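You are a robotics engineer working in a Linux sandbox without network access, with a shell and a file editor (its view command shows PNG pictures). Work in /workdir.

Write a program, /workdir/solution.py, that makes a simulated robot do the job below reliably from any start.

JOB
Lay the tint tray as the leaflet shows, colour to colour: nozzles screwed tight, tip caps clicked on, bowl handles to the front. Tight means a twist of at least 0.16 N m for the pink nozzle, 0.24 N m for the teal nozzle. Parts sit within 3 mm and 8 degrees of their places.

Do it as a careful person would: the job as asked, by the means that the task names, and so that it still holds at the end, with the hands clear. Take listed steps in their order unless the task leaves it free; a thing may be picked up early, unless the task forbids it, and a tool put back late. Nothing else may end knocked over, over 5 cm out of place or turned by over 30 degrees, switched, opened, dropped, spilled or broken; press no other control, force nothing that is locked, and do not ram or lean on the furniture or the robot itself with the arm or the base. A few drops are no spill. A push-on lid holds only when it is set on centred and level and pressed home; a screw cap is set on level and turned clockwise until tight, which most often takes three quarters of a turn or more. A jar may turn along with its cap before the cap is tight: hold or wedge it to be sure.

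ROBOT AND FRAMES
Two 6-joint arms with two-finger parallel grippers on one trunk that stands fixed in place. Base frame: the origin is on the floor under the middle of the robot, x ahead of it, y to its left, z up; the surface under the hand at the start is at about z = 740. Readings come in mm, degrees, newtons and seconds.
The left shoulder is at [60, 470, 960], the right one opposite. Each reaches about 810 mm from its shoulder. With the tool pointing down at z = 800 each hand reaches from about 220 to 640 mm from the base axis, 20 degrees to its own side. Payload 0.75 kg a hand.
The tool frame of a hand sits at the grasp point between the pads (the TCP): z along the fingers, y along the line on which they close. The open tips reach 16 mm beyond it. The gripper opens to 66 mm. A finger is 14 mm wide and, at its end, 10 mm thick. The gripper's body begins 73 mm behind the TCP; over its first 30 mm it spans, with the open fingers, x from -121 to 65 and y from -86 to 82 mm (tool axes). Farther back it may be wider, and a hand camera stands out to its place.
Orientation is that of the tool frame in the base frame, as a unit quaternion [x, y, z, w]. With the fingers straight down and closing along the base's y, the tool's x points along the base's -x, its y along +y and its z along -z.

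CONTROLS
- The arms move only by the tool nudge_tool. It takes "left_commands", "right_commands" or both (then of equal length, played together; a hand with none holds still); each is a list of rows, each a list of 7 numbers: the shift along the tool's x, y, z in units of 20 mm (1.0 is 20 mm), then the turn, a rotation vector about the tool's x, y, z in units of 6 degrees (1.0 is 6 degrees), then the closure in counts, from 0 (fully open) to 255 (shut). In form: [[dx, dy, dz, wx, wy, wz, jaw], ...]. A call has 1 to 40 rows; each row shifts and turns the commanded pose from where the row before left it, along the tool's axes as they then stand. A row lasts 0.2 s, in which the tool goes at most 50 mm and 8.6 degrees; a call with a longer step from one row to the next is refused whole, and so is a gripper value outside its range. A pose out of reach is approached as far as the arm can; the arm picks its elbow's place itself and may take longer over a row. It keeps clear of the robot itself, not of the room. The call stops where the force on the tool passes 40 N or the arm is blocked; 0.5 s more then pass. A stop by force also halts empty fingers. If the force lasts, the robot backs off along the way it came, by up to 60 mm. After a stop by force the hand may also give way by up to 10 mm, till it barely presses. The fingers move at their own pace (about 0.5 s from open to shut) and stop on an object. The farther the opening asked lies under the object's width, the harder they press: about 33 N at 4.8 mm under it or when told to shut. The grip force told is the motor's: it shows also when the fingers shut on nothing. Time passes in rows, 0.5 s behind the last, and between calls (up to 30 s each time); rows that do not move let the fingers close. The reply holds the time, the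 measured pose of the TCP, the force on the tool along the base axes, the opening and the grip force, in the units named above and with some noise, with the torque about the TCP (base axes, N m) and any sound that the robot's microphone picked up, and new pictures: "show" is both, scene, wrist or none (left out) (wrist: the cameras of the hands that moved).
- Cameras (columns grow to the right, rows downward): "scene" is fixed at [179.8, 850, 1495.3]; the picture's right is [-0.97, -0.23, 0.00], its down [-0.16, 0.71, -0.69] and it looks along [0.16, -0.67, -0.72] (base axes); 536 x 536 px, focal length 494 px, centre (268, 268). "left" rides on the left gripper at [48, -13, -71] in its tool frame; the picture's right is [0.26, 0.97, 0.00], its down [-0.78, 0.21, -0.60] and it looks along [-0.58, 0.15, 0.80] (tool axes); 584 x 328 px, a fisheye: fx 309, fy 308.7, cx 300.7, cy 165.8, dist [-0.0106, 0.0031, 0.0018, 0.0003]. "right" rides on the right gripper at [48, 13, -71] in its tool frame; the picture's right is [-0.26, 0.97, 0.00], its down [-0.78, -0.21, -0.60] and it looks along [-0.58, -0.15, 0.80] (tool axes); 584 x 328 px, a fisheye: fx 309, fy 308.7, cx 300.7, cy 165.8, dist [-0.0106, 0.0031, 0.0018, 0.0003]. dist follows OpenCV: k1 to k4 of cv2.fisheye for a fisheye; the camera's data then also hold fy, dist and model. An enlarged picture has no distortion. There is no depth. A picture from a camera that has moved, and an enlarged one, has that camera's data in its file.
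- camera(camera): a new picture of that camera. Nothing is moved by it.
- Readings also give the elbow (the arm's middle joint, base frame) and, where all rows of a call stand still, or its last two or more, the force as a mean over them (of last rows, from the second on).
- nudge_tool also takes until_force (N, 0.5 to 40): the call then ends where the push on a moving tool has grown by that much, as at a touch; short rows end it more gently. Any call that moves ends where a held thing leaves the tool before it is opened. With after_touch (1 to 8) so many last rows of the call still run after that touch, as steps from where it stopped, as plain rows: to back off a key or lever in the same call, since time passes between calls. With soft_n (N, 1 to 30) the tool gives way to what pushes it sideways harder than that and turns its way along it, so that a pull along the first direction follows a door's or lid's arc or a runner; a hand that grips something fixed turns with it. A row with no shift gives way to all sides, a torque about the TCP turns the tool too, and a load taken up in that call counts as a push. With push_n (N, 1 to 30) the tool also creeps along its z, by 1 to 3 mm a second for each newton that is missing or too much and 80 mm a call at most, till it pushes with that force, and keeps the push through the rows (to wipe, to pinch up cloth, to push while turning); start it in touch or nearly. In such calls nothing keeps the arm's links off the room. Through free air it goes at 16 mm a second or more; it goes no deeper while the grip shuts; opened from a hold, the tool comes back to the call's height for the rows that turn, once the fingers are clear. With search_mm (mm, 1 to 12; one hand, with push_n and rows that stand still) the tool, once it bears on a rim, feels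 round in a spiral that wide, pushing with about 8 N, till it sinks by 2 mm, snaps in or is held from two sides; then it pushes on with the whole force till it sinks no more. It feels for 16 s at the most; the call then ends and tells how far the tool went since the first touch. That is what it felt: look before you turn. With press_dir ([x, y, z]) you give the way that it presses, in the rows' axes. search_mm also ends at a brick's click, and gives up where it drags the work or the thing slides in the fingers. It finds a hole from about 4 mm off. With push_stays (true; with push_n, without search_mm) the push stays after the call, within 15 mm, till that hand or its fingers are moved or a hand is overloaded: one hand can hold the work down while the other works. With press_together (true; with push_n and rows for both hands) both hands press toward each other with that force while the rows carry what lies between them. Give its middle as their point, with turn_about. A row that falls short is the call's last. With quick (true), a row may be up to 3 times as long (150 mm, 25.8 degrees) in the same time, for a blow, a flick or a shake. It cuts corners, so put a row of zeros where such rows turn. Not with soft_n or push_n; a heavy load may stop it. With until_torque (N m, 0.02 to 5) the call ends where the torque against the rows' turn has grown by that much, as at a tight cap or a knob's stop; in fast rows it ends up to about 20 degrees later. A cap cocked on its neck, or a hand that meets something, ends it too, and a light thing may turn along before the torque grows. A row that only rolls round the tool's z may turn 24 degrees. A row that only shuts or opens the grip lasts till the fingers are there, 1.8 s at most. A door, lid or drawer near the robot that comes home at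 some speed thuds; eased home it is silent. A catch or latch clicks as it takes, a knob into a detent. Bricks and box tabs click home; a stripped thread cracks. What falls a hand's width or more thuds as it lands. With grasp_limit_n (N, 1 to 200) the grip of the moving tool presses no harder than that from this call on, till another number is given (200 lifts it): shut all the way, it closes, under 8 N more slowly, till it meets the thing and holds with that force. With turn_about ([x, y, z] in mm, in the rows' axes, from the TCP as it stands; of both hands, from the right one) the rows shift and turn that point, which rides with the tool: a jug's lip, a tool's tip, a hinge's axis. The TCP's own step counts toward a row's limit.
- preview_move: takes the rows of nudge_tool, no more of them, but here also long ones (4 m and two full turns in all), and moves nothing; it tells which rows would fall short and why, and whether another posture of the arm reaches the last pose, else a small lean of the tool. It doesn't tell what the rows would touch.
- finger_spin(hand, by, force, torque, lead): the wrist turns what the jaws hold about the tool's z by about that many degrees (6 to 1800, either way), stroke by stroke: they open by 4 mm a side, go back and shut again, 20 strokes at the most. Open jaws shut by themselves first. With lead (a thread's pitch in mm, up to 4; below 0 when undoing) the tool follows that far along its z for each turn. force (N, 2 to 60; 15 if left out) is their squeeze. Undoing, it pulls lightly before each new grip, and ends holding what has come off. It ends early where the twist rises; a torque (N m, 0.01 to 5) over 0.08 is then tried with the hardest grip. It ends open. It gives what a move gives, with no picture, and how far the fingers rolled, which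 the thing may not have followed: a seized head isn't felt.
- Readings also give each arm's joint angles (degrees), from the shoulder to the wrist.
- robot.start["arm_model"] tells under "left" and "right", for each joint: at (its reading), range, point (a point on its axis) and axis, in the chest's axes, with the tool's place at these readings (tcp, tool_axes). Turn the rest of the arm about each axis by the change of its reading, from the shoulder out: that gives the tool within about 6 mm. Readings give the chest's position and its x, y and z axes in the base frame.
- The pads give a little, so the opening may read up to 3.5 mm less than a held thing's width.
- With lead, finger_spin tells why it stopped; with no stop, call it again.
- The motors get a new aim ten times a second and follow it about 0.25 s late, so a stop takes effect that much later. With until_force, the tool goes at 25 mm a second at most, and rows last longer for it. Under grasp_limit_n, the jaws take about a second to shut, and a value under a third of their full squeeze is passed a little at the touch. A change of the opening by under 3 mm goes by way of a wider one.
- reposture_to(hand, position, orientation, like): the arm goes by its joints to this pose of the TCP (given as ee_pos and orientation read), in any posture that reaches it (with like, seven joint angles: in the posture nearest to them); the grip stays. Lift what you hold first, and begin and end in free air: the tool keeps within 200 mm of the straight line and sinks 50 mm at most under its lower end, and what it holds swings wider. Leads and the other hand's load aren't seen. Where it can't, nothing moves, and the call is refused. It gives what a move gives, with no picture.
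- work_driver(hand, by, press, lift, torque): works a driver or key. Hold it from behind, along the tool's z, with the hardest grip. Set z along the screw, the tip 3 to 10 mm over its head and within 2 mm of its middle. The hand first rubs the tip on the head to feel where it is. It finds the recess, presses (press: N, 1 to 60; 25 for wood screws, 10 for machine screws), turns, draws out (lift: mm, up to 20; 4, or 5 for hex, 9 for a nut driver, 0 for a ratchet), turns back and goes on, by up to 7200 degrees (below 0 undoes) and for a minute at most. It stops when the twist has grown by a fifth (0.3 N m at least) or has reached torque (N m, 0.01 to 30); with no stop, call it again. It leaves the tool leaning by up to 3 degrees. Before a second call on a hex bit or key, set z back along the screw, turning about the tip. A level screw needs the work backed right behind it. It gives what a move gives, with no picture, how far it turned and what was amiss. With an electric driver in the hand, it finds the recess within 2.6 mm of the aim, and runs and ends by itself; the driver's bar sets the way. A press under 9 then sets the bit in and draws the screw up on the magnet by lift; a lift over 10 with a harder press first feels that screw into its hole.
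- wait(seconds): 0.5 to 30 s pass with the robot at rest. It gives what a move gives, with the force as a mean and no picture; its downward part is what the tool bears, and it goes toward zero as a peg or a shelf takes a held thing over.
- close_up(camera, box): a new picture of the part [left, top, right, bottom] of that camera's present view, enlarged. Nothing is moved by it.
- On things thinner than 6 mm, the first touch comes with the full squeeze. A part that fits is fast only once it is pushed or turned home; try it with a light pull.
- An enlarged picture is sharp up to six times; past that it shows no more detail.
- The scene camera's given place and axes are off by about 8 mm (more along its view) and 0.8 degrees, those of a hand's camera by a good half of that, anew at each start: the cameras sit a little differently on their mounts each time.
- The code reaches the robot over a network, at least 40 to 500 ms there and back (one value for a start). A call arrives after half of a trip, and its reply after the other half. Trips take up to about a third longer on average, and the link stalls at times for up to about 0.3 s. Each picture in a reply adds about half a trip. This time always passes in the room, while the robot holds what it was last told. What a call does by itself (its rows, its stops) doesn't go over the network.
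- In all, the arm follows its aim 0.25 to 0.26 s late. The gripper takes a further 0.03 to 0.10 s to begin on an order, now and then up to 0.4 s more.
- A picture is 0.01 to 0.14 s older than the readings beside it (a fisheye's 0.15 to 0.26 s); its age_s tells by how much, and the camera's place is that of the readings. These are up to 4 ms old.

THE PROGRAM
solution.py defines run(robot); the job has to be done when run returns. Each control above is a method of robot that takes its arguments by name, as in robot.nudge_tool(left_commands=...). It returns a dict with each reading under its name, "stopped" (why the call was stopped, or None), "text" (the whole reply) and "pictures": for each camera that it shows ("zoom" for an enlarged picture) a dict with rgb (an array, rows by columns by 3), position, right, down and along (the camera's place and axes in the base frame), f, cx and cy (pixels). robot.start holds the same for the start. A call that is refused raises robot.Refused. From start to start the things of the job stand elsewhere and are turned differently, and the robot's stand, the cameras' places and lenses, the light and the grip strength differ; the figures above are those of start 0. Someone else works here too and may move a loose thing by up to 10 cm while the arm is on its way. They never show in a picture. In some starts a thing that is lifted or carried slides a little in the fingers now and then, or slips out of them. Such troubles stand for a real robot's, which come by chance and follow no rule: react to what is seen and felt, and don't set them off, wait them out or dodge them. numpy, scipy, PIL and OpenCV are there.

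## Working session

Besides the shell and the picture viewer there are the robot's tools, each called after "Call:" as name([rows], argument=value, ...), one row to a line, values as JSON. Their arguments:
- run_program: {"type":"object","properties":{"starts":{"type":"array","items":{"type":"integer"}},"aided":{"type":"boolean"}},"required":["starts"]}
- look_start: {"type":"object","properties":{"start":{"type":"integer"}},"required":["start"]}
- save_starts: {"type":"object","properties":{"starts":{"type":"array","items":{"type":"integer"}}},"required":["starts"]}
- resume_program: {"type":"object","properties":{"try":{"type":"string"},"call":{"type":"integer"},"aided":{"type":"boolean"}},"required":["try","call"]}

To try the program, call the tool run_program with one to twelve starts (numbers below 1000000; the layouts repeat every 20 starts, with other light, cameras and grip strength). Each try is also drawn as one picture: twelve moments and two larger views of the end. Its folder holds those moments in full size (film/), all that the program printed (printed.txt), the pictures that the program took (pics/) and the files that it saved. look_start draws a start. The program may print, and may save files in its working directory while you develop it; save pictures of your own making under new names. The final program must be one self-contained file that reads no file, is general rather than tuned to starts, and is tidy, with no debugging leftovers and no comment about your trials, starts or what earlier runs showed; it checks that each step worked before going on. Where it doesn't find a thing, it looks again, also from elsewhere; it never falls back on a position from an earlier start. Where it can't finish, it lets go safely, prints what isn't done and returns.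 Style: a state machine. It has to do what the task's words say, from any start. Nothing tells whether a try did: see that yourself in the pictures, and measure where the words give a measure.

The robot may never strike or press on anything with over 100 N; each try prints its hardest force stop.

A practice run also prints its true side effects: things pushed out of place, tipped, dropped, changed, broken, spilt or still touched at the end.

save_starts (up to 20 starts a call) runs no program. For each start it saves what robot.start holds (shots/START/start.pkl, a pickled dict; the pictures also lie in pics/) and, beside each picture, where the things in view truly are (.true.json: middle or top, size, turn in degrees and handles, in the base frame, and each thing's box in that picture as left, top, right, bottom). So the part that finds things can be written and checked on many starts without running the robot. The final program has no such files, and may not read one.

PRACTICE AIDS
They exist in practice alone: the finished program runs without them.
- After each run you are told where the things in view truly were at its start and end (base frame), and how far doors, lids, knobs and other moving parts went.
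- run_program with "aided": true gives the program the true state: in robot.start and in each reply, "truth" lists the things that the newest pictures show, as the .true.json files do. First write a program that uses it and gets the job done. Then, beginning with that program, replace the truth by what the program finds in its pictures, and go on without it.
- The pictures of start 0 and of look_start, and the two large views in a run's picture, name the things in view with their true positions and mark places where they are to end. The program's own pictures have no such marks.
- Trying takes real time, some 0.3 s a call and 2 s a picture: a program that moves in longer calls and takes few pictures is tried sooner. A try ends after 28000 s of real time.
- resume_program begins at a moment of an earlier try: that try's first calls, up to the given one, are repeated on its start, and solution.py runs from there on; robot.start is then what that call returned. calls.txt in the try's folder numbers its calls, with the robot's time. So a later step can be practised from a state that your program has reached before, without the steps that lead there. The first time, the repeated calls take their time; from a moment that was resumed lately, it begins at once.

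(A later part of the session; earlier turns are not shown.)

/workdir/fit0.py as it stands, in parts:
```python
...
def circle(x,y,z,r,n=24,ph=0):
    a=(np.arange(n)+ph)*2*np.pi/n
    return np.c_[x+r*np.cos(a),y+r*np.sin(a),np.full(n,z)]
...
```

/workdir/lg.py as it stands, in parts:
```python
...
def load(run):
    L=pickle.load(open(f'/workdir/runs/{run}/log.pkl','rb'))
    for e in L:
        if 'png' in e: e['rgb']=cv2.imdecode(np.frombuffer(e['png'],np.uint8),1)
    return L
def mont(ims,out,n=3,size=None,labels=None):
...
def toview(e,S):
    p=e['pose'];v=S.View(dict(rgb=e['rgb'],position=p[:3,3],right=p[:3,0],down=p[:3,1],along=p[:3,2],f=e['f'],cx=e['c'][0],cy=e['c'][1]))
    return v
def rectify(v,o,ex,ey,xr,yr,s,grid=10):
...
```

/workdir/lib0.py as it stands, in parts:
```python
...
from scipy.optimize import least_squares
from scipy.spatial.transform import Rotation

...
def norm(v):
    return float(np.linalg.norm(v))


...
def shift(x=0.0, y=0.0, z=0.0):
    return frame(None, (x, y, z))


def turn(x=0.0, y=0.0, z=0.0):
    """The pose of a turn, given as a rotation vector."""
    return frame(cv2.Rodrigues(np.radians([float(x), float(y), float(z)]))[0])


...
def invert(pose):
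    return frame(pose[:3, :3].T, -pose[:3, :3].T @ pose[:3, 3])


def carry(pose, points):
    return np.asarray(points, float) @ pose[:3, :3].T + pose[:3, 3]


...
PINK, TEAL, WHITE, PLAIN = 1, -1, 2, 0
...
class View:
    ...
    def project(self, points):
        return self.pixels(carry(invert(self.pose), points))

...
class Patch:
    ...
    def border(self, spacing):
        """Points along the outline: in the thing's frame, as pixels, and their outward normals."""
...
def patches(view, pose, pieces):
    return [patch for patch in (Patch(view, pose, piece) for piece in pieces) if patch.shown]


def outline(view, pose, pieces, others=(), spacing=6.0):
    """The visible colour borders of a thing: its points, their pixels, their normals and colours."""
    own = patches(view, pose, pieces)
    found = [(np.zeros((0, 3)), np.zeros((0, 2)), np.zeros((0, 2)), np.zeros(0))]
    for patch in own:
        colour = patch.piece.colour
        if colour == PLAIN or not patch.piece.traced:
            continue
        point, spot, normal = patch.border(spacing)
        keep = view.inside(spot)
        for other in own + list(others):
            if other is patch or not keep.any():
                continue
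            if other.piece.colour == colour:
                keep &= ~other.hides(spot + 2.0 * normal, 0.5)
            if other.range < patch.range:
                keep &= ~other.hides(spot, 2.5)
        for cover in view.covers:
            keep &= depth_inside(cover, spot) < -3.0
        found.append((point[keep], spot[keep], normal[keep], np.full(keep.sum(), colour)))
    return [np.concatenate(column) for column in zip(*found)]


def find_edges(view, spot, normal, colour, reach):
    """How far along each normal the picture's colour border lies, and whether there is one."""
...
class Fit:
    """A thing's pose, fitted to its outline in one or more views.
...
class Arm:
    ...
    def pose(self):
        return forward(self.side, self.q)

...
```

View /workdir/pics/a.png

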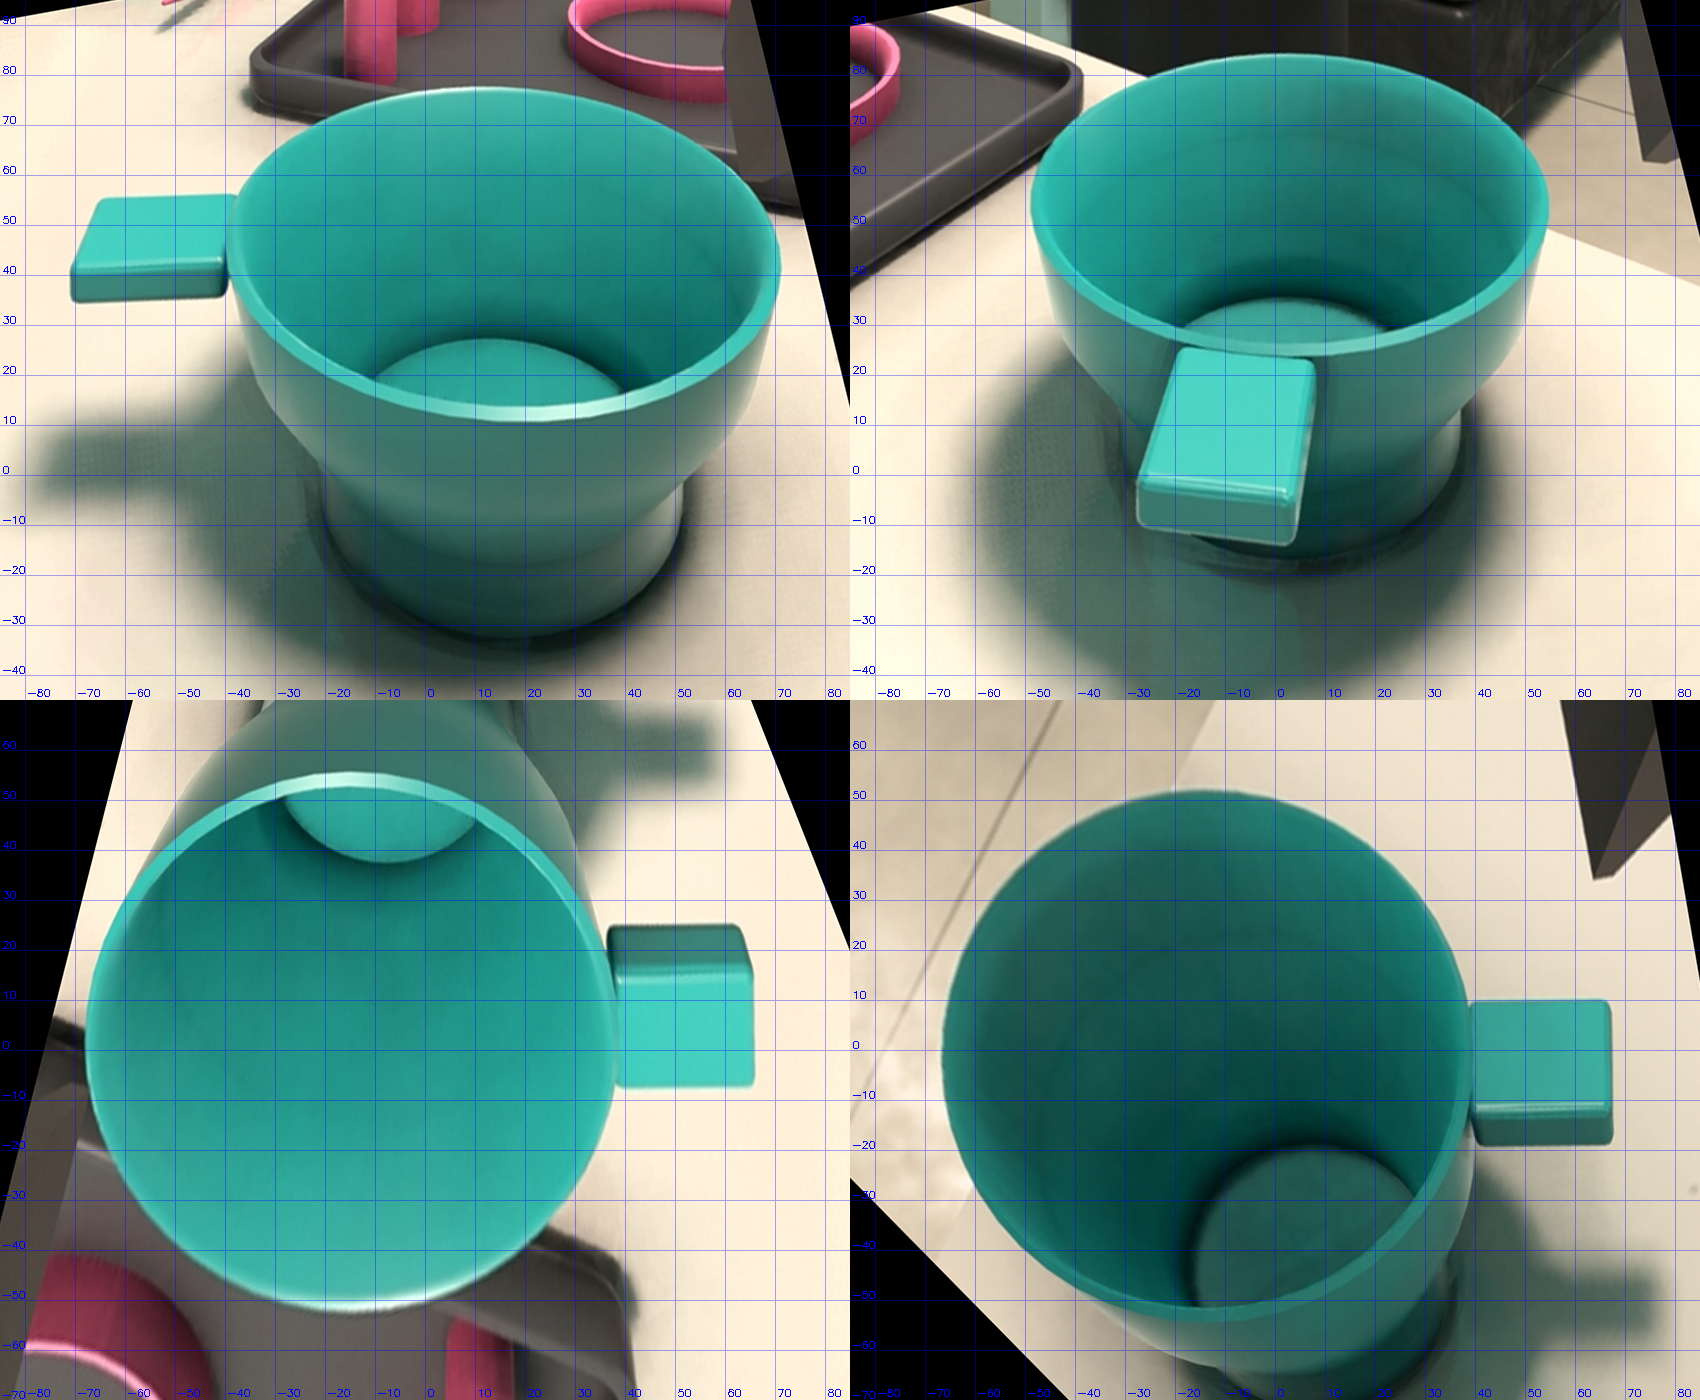

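```bash
cd /workdir && python -c "
from lg import *
import lib0 as S
L=load('008_start14');T=L[0]['truth']
ims=[]
for i in (17,18,35,37,34,36):
    e=L[i];v=toview(e,S);print(i,v.pose[:3,3].round())
    im=cv2.resize(e['rgb'],None,fx=1,fy=1);im=(255*(im/255.)**.7).astype(np.uint8)
    def line(a,b,c):
        P=np.linspace(a,b,60);loc=S.carry(S.invert(v.pose),P);p=v.project(P[loc[:,2]>20])
        if len(p)>1: cv2.polylines(im,[np.clip(p,-3000,3000).astype(np.int32)],False,c,1)
    def box(lo,hi,c,Pose=np.eye(4)):
        C=S.carry(Pose,[[x,y,z] for x in(lo[0],hi[0]) for y in(lo[1],hi[1]) for z in(lo[2],hi[2])])
        for a in range(8):
            for b in(1,2,4):
                if not a&b: line(C[a],C[a|b],c)
    box((-150,-600,840),(170,600,880),(255,0,0))
    box((340,-800,740),(640,-363,1500),(0,0,255))
    box((290,-300,739),(1000,1500,740),(0,255,0))
    ims.append(im)
mont(ims,'pics/a.png',3)
"
```

```text
17 [  28. -205.  951.]
18 [ 301. -113. 1078.]
35 [ 115.  292. 1178.]
37 [ 485.  156. 1143.]
34 [343. 531. 982.]
36 [552. 564. 966.]
```

View /workdir/pics/a.png

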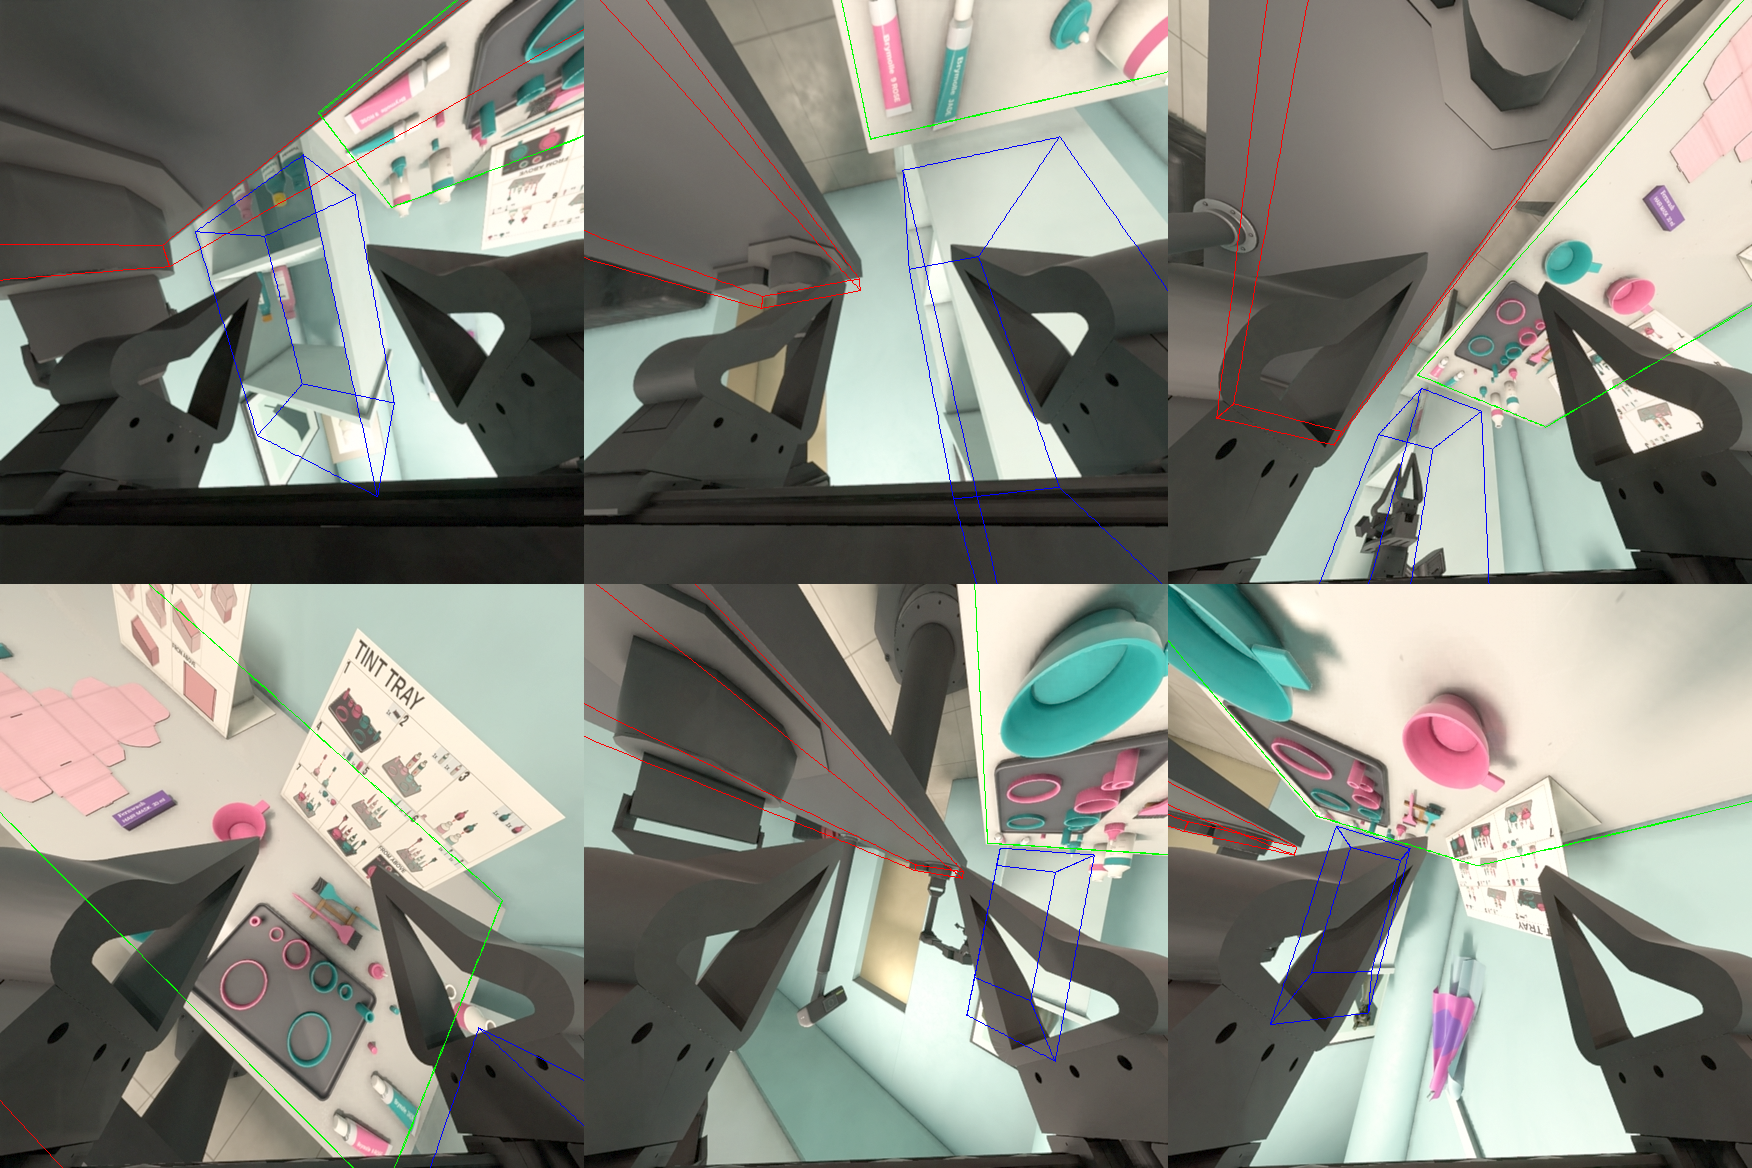

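```bash
cd /workdir && python -c "
from lg import *
import lib0 as S
L=load('008_start14');T=L[0]['truth']
ims=[]
for i in (17,18,34,38):
    e=L[i];v=toview(e,S)
    ims.append(rectify(v,[0,-365,0],[1,0,0],[0,0,1],(200,800),(650,1500),.7,50))
for i in (37,36,17,35):
    e=L[i];v=toview(e,S)
    ims.append(rectify(v,[0,0,740],[0,-1,0],[1,0,0],(-450,400),(200,1100),.5,50))
mont(ims,'pics/a.png',4)
"; python - <<'E'
import json,glob
for s in range(20):
    seen={}
    for f in glob.glob(f'/workdir/shots/{s}/**/*.true.json',recursive=True):
        d=json.load(open(f)); d=d['things'] if isinstance(d,dict) and 'things' in d else d
        for t in d: seen[t['name']]=t
    if s==0: print(list(seen)); print([t for n,t in seen.items() if 'leaf' in n])
    tr=seen['tint tray']['centre']
    print(s,tr[:2],[(n,t['centre'][0]-tr[0],t['centre'][1]-tr[1],t.get('yaw')) for n,t in seen.items() if 'leaf' in n or 'sheet' in n or 'rest' in n or 'carton' in n])
E
```

```text
['tint tray', 'pink colour bowl', 'pink banded bottle', 'pink tint tube', 'pink colour brush', 'teal colour bowl', 'teal banded bottle', 'teal tint tube', 'teal colour brush', 'pink nozzle', 'pink tip cap', 'teal nozzle', 'teal tip cap', 'brush rest', 'tint tray leaflet']
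[{'name': 'tint tray leaflet', 'centre': [687.0, 320.0, 873.0], 'size': [420.0, 193.0, 265.0], 'yaw': -89.0, 'tilt': 0, 'foot_top_z': [740.0, 1005.0], 'box': [111, 172, 450, 410]}]
0 [331.0, 198.0] [('brush rest', 178.0, -4.0, -91.0), ('tint tray leaflet', 356.0, 122.0, -89.0)]
1 [411.0, 117.0] [('brush rest', 179.0, 91.0, -88.0)]
2 [353.0, 56.0] [('brush rest', 214.0, 56.0, -100.0)]
3 [378.0, 47.0] [('brush rest', 196.0, 2.0, -88.0)]
4 [325.0, 210.0] [('brush rest', 208.0, 30.0, -95.0), ('tint tray leaflet', 398.0, 199.0, -86.0)]
5 [375.0, 60.0] [('brush rest', 184.0, 17.0, -87.0)]
6 [364.0, 52.0] [('brush rest', 180.0, 5.0, -96.0)]
7 [472.0, 57.0] [('brush rest', 195.0, 73.0, -86.0)]
8 [303.0, 209.0] [('brush rest', 186.0, 19.0, -97.0), ('tint tray leaflet', 377.0, 168.0, -93.0)]
9 [334.0, 194.0] [('brush rest', 173.0, 37.0, -90.0)]
10 [330.0, 193.0] [('brush rest', 178.0, 0.0, -92.0)]
11 [377.0, 160.0] [('brush rest', 218.0, 11.0, -87.0), ('tint tray leaflet', 438.0, 69.0, -90.0)]
12 [399.0, 110.0] [('brush rest', 212.0, -37.0, -98.0)]
13 [410.0, 57.0] []
14 [420.0, 47.0] [('brush rest', 186.0, 26.0, -84.0)]
15 [331.0, 149.0] [('brush rest', 174.0, 11.0, -90.0), ('tint tray leaflet', 379.0, 199.0, -100.0)]
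16 [356.0, 47.0] [('brush rest', 185.0, 31.0, -95.0)]
17 [374.0, 156.0] [('brush rest', 202.0, 8.0, -86.0)]
18 [375.0, 145.0] [('brush rest', 176.0, -3.0, -89.0), ('tint tray leaflet', 389.0, 33.0, -103.0)]
19 [313.0, 207.0] [('brush rest', 203.0, 63.0, -93.0), ('tint tray leaflet', 374.0, 169.0, -88.0)]
```

View /workdir/pics/a.png

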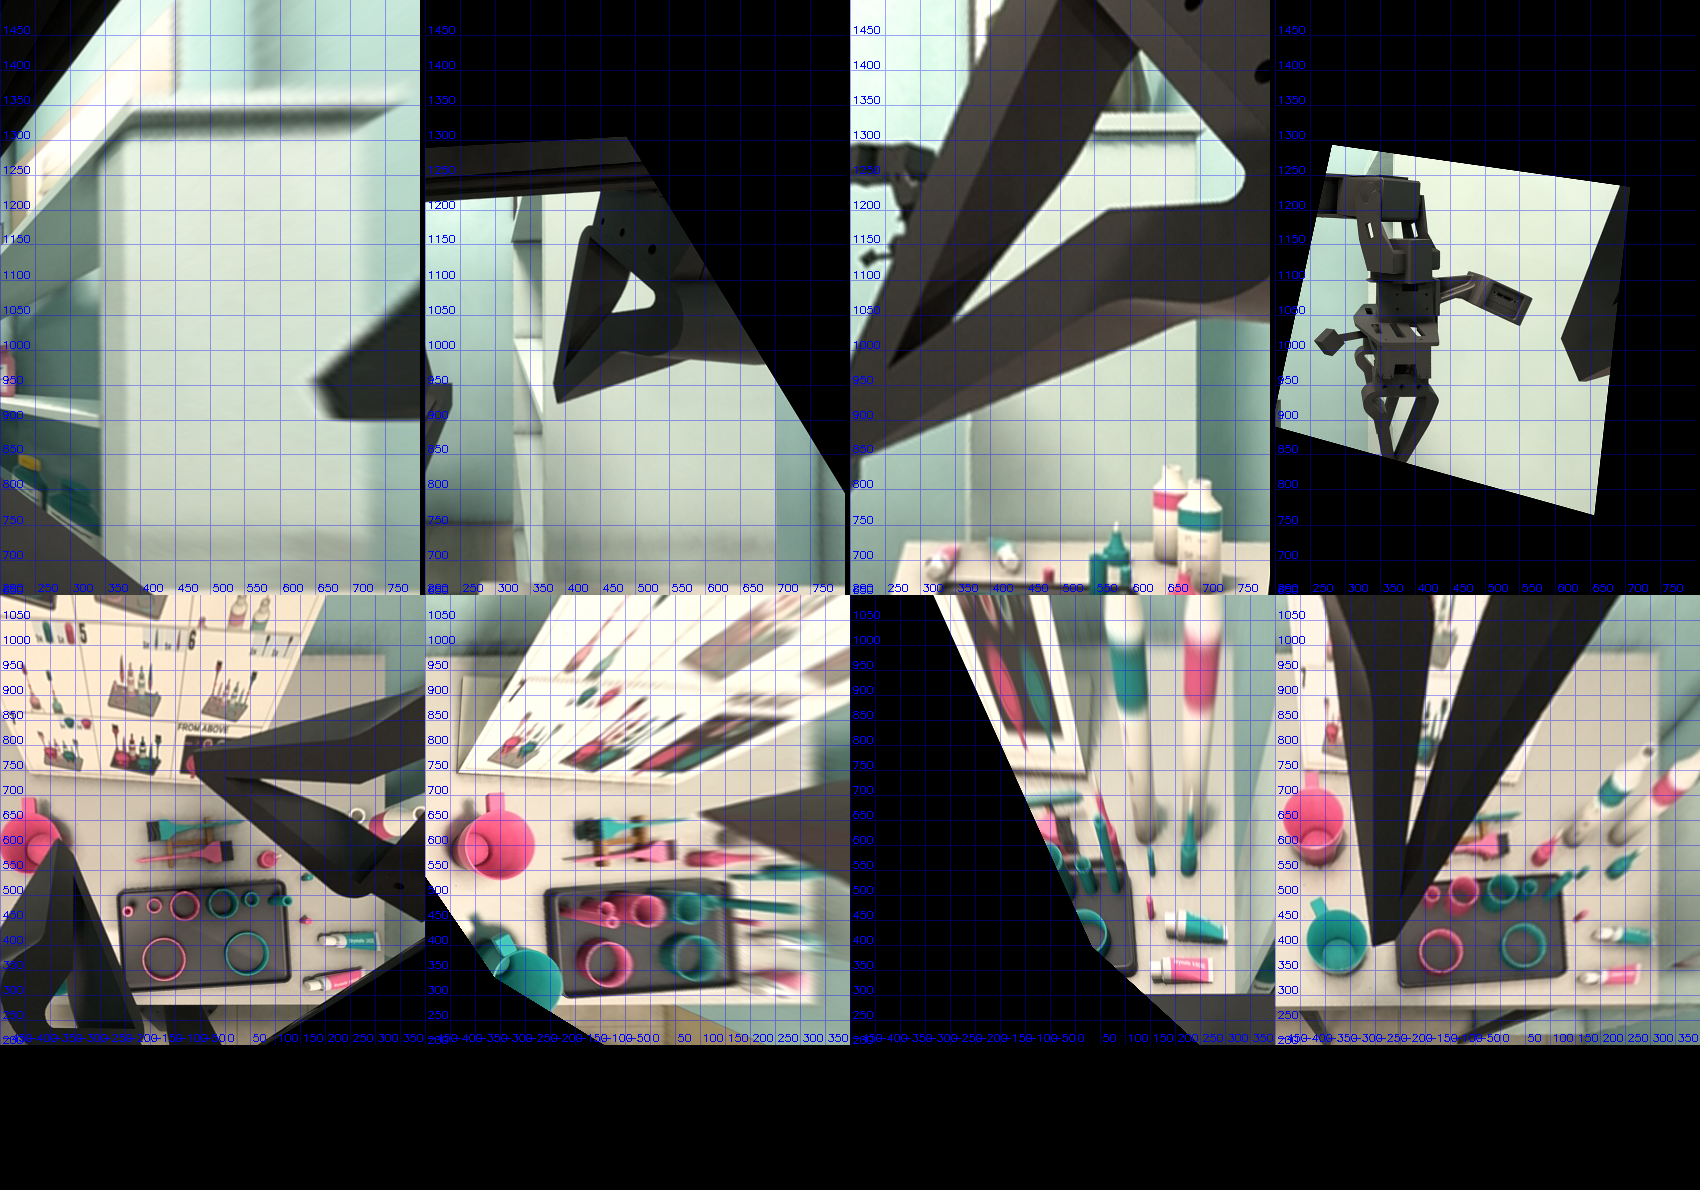

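```bash
cd /workdir && cat > src/c_shapes.py <<'E'
# ---------------------------------------------------------------- shapes

TABLE = 740.0
FLOOR = 7.2
PAD = np.array([4.0, 0.0, 0.0])


def ring(radius, z, x=0.0, y=0.0, across=None):
    angle = np.arange(32) * 2 * np.pi / 32
    return np.c_[x + radius * np.cos(angle), y + (across or radius) * np.sin(angle), np.full(32, z)]


def oblong(xs, ys, z):
    return np.array([[xs[0], ys[0], z], [xs[1], ys[0], z], [xs[1], ys[1], z], [xs[0], ys[1], z]], float)


def dotted(line, spacing):
    """Points at most `spacing` apart along a line through the given points."""
    run = np.r_[0.0, np.cumsum(np.linalg.norm(np.diff(line, axis=0), axis=1) + 1e-9)]
    at = np.linspace(0, run[-1], int(run[-1] / spacing) + 2)
    return np.stack([np.interp(at, run, column) for column in line.T], axis=1)


class Piece:
    """A convex piece of one colour, spanned by a stack of sections; `bore` holds the rims of a hole through it."""

    def __init__(self, colour, *sections, bore=()):
        self.colour, self.sections, self.bore = colour, sections, list(bore)
        self.points = np.concatenate(sections)

    def skin(self, spacing):
        """Points all over its walls."""
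        loops = [self.sections[0]]
        for low, high in zip(self.sections, self.sections[1:]):
            count = int(np.linalg.norm(high - low, axis=1).max() / spacing) + 1
            loops += [low + (high - low) * (i + 1) / count for i in range(count)]
        return np.concatenate([dotted(np.r_[loop, loop[:1]], spacing)[1:] for loop in loops])

    def faces(self):
        """The planes of a plain solid round it: normals and offsets."""
        middle = self.points.mean(axis=0)
        few = np.concatenate([section[::max(1, len(section) // 8)] for section in self.sections])
        normals = np.unique(ConvexHull(few - middle).equations[:, :3].round(2), axis=0)
        return np.c_[normals, -(self.points @ normals.T).max(axis=0)]


def turned(colour, *profile):
    return Piece(colour, *[ring(radius, z) for radius, z in profile])


def block(colour, xs, ys, zs):
    return Piece(colour, oblong(xs, ys, zs[0]), oblong(xs, ys, zs[1]))


def bottle_shape(colour):
    return [turned(PLAIN, (20.5, 0), (21.8, 2), (21.8, 63)), turned(colour, (22, 63), (22, 86)),
            turned(PLAIN, (21.8, 86), (11.5, 100)), turned(PLAIN, (11.5, 100), (11.5, 114))]


def nozzle_shape(colour):
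    return [turned(colour, (15.5, 0), (15.5, 17), (14.7, 18)), turned(colour, (11, 18), (5.9, 32)),
            turned(colour, (5.9, 32), (5.7, 39)), turned(PLAIN, (2.8, 39), (2.8, 46), (1.3, 50))]


def cap_shape(colour):
    return [turned(colour, (6, 0), (6, 17), (5.2, 18))]


def tube_shape(colour):
    def section(z):
        t = (z - 24) / 96
        return ring(12.5 - 11.8 * t, z, across=12.5 + 6.5 * t)

    return [turned(PLAIN, (8, 0), (9, 1), (9, 20)), Piece(PLAIN, ring(9, 20), section(24), section(39)),
            Piece(colour, section(39), section(111)), Piece(PLAIN, section(111), section(120))]


def brush_shape(colour):
    def section(half, z):
        return oblong((-3.2, 3.2), (-half, half), z)

    return [turned(colour, (1, 0), (3.5, 12), (3.5, 107)), Piece(colour, section(4.5, 107), section(8, 133)),
            Piece(colour, section(8, 133), section(20, 150), section(20, 164)), block(PLAIN, (-2, 2), (-19, 19), (164, 190))]


def bowl_shape(colour):
    return [turned(colour, (36, 0), (36, 13)), turned(colour, (36, 13), (45, 27), (50.5, 40), (52.5, 52)),
            block(colour, (53, 82), (-11, 11), (43, 51))]


def rest_shape():
    return [block(PLAIN, (-45, 45), (y - 5, y + 5), (0, 10)) for y in (-40, 40)] + [block(PLAIN, (-6, 6), (-35, 35), (0, 4))]


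def hand_shape(side, gap):
    pieces = []
    for way in (-1, 1):
        levels = [((-22, 20), 7, 28, -70), ((-31, 28), 6, 29, -42), ((-24, 18), 4, 24, -22), ((-1.5, 9), 0, 3, 16.5)]
        pieces.append(Piece(PLAIN, *[oblong(xs, way * (gap / 2 + np.array([inner, outer])), z) for xs, inner, outer, z in levels]))
    camera = 13 if side == "right" else -13
    return pieces + [block(PLAIN, (-30, 30), (-86, 86), (-100, -68)), block(PLAIN, (-38, 36), (-32, 32), (-220, -100)),
                     block(PLAIN, (30, 66), (camera - 14, camera + 14), (-89, -62)),
                     Piece(PLAIN, oblong((-66, -38), (-26, 26), -137), oblong((-121, -38), (-26, 26), -112),
                           oblong((-109, -100), (-26, 26), -88))]


#                     x, y of the pink one, outer radius, bore, mouth, height
SOCKETS = {"bottle": (62.0, 36.0, 26.9, 23.0, 24.8, 32.2),
           "tube": (66.0, 92.0, 13.4, 9.55, 11.55, 25.3),
           "brush": (60.0, 140.0, 8.9, 4.05, 6.0, 52.0),
           "bowl": (-38.0, 80.0, 41.1, 37.1, 38.85, 18.2)}


def tray_shape():
    pieces = []
    for x, y, outer, bore, mouth, top in SOCKETS.values():
        for colour in (PINK, TEAL):
            rims = [ring(radius, z, x, y * colour) for radius, z in ((bore, FLOOR), (bore, top - 3), (mouth, top))]
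            pieces.append(Piece(colour, ring(outer, FLOOR, x, y * colour), ring(outer, top, x, y * colour), bore=rims))
    return pieces


TRAY_RIM = block(PLAIN, (-100, 100), (-165, 165), (0, 15))


E
sed -i 's/^from scipy.spatial.transform import Rotation/from scipy.spatial import ConvexHull\nfrom scipy.spatial.distance import cdist\nfrom scipy.spatial.transform import Rotation/' src/a_geom.py
sed -i 's/if colour == PLAIN or not patch.piece.traced:/if colour == PLAIN:/' src/b_view.py
cat src/a_geom.py src/b_view.py src/c_shapes.py > lib0.py
cat >> lg.py <<'E'
def overlay(S,v,pose,pieces,im=None,others=(),edges=True):
    im=v.rgb.copy() if im is None else im
    for p in S.patches(v,pose,pieces):
        if p.piece.colour==0:
            for q in p.border(8)[1]: cv2.circle(im,tuple(np.floor(np.clip(q,-1e4,1e4)).astype(int)),1,(0,0,255),-1)
    pt,sp,n,c=S.outline(v,pose,pieces,others)
    if len(sp):
        off,good=S.find_edges(v,sp,n,c,3)
        for q,o,g in zip(sp,off,good): cv2.circle(im,tuple(np.floor(q).astype(int)),1,(0,255,0) if g and abs(o)<1.6 else (255,255,0) if g else (255,0,0),-1)
    return im
E
cat > f4.py <<'E'
from lg import *
import lib0 as S
np.set_printoptions(precision=2,suppress=True,linewidth=150)
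L=load('008_start14');T=L[0]['truth'];ims=[]
def start(n):
    t=T[n];c=np.array(t['centre'],float)-[1.3,0,0]
    if 'tube' in n: return S.shift(*c)@S.turn(z=t['yaw']-90)@S.turn(y=94)@S.shift(z=-60)
    if 'brush' in n: return S.shift(*c)@S.turn(z=t['yaw']+90)@S.turn(y=90)@S.shift(z=-95)
    if 'bowl' in n: return S.shift(c[0],c[1],740)@S.turn(z=t['yaw'])@S.shift(x=-15.3)
    return S.shift(c[0],c[1],740)
for n,f in(('pink banded bottle',S.bottle_shape),('teal nozzle',S.nozzle_shape),('pink tip cap',S.cap_shape),('pink tint tube',S.tube_shape),('pink colour brush',S.brush_shape),('teal colour bowl',S.bowl_shape)):
    V=[toview(e,S) for e in L if e['tag']==n];pc=f(1 if 'pink' in n else -1);P=start(n)
    sp=[5,5,5,5,5,15] if 'tube' in n or 'brush' in n else [5,5,.01,.01,.01,5 if 'bowl' in n else 0]
    F=S.Fit(V,pc,P,sp,reaches=(25,18,12,8,5,3));print(n,F.x,F.support,F.pose[:3,3])
    for v in V[:4]:
        G=S.Fit([v],pc,F.pose,[1,1,1,.1,.1,.1],reaches=(8,5,3,3));print('   ',G.x,G.support)
        ims.append(overlay(S,v,G.pose,pc))
mont(ims[:12],'pics/a.png',4,460);mont(ims[12:],'pics/b.png',4,460)
E
python f4.py
```

```text
pink banded bottle [ 2.2   0.12  0.   -0.   -0.    0.  ] 0.2749003984063745 [ 613.9  -235.88  740.  ]
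    [-0.56  0.77  2.6   0.   -0.    0.  ] 0.9545454545454546
    [-0.52  0.6   2.28 -0.    0.01 -0.  ] 0.9411764705882353
    [-1.32  0.3   1.59 -0.01 -0.01 -0.  ] 0.7763157894736842
    [ 0.03  0.    0.28 -0.    0.   -0.  ] 0.8536585365853658
teal nozzle [ 1.    0.34 -0.    0.    0.    0.  ] 0.3983739837398374 [ 542.7  -226.66  740.  ]
    [-0.09 -0.31 -0.86 -0.01  0.01  0.  ] 0.6050955414012739
    [ 0.86 -0.46 -0.94  0.04 -0.02  0.  ] 0.7006369426751592
    [ 0.17 -0.29 -1.17  0.01 -0.02 -0.  ] 0.7482993197278912
    [ 0.62 -0.16 -1.28  0.05 -0.01  0.  ] 0.8092105263157895
pink tip cap [ 0.8  -0.13 -0.    0.   -0.   -0.  ] 0.4507936507936508 [ 449.5  -154.13  740.  ]
    [-0.21  0.14 -0.59 -0.03  0.   -0.  ] 0.7228915662650602
    [ 0.02  0.16 -0.45  0.01 -0.02  0.  ] 0.7349397590361446
    [ 0.05  0.18 -0.7   0.03 -0.01 -0.  ] 0.8072289156626506
    [ 0.44 -0.22  0.88 -0.01 -0.02  0.  ] 1.0
pink tint tube [-1.66  1.09  1.73 -0.54  1.33  8.72] 0.7520491803278688 [ 324.72 -155.19  755.72]
    [ 0.21 -0.04  0.14  0.03 -0.01  0.01] 0.7264150943396226
    [ 0.97  0.34  0.88 -0.04 -0.01 -0.01] 0.8879310344827587
    [ 1.78 -0.21  0.57 -0.08  0.03  0.  ] 1.0
    [-0.22  0.11 -1.5   0.   -0.    0.02] 0.6587301587301587
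pink colour brush [-1.51 -0.49  1.29  0.46  0.17 -2.08] 0.7906458797327395 [563.79 177.96 754.51]
    [ 1.3  -0.37 -0.81  0.04  0.04  0.01] 0.9050279329608939
    [ 1.38 -0.04  1.27 -0.01  0.02  0.02] 0.900497512437811
    [ 0.29  0.3   0.18 -0.06 -0.07  0.01] 0.9820359281437125
    [ 0.84  0.72  0.37 -0.05 -0.   -0.  ] 0.9371428571428572
teal colour bowl [ 0.06  0.13  0.01 -0.   -0.    1.03] 0.2515274949083503 [374.06 321.2  740.01]
    [ 0.26  0.56  0.86  0.03 -0.01 -0.01] 0.40853658536585363
    [-0.1  -1.46  0.24  0.04  0.03  0.01] 0.47685185185185186
    [-2.44  0.03  2.65  0.05 -0.02 -0.06] 0.5
    [ 0.58 -0.11  1.2   0.02  0.02 -0.05] 0.45549738219895286
```

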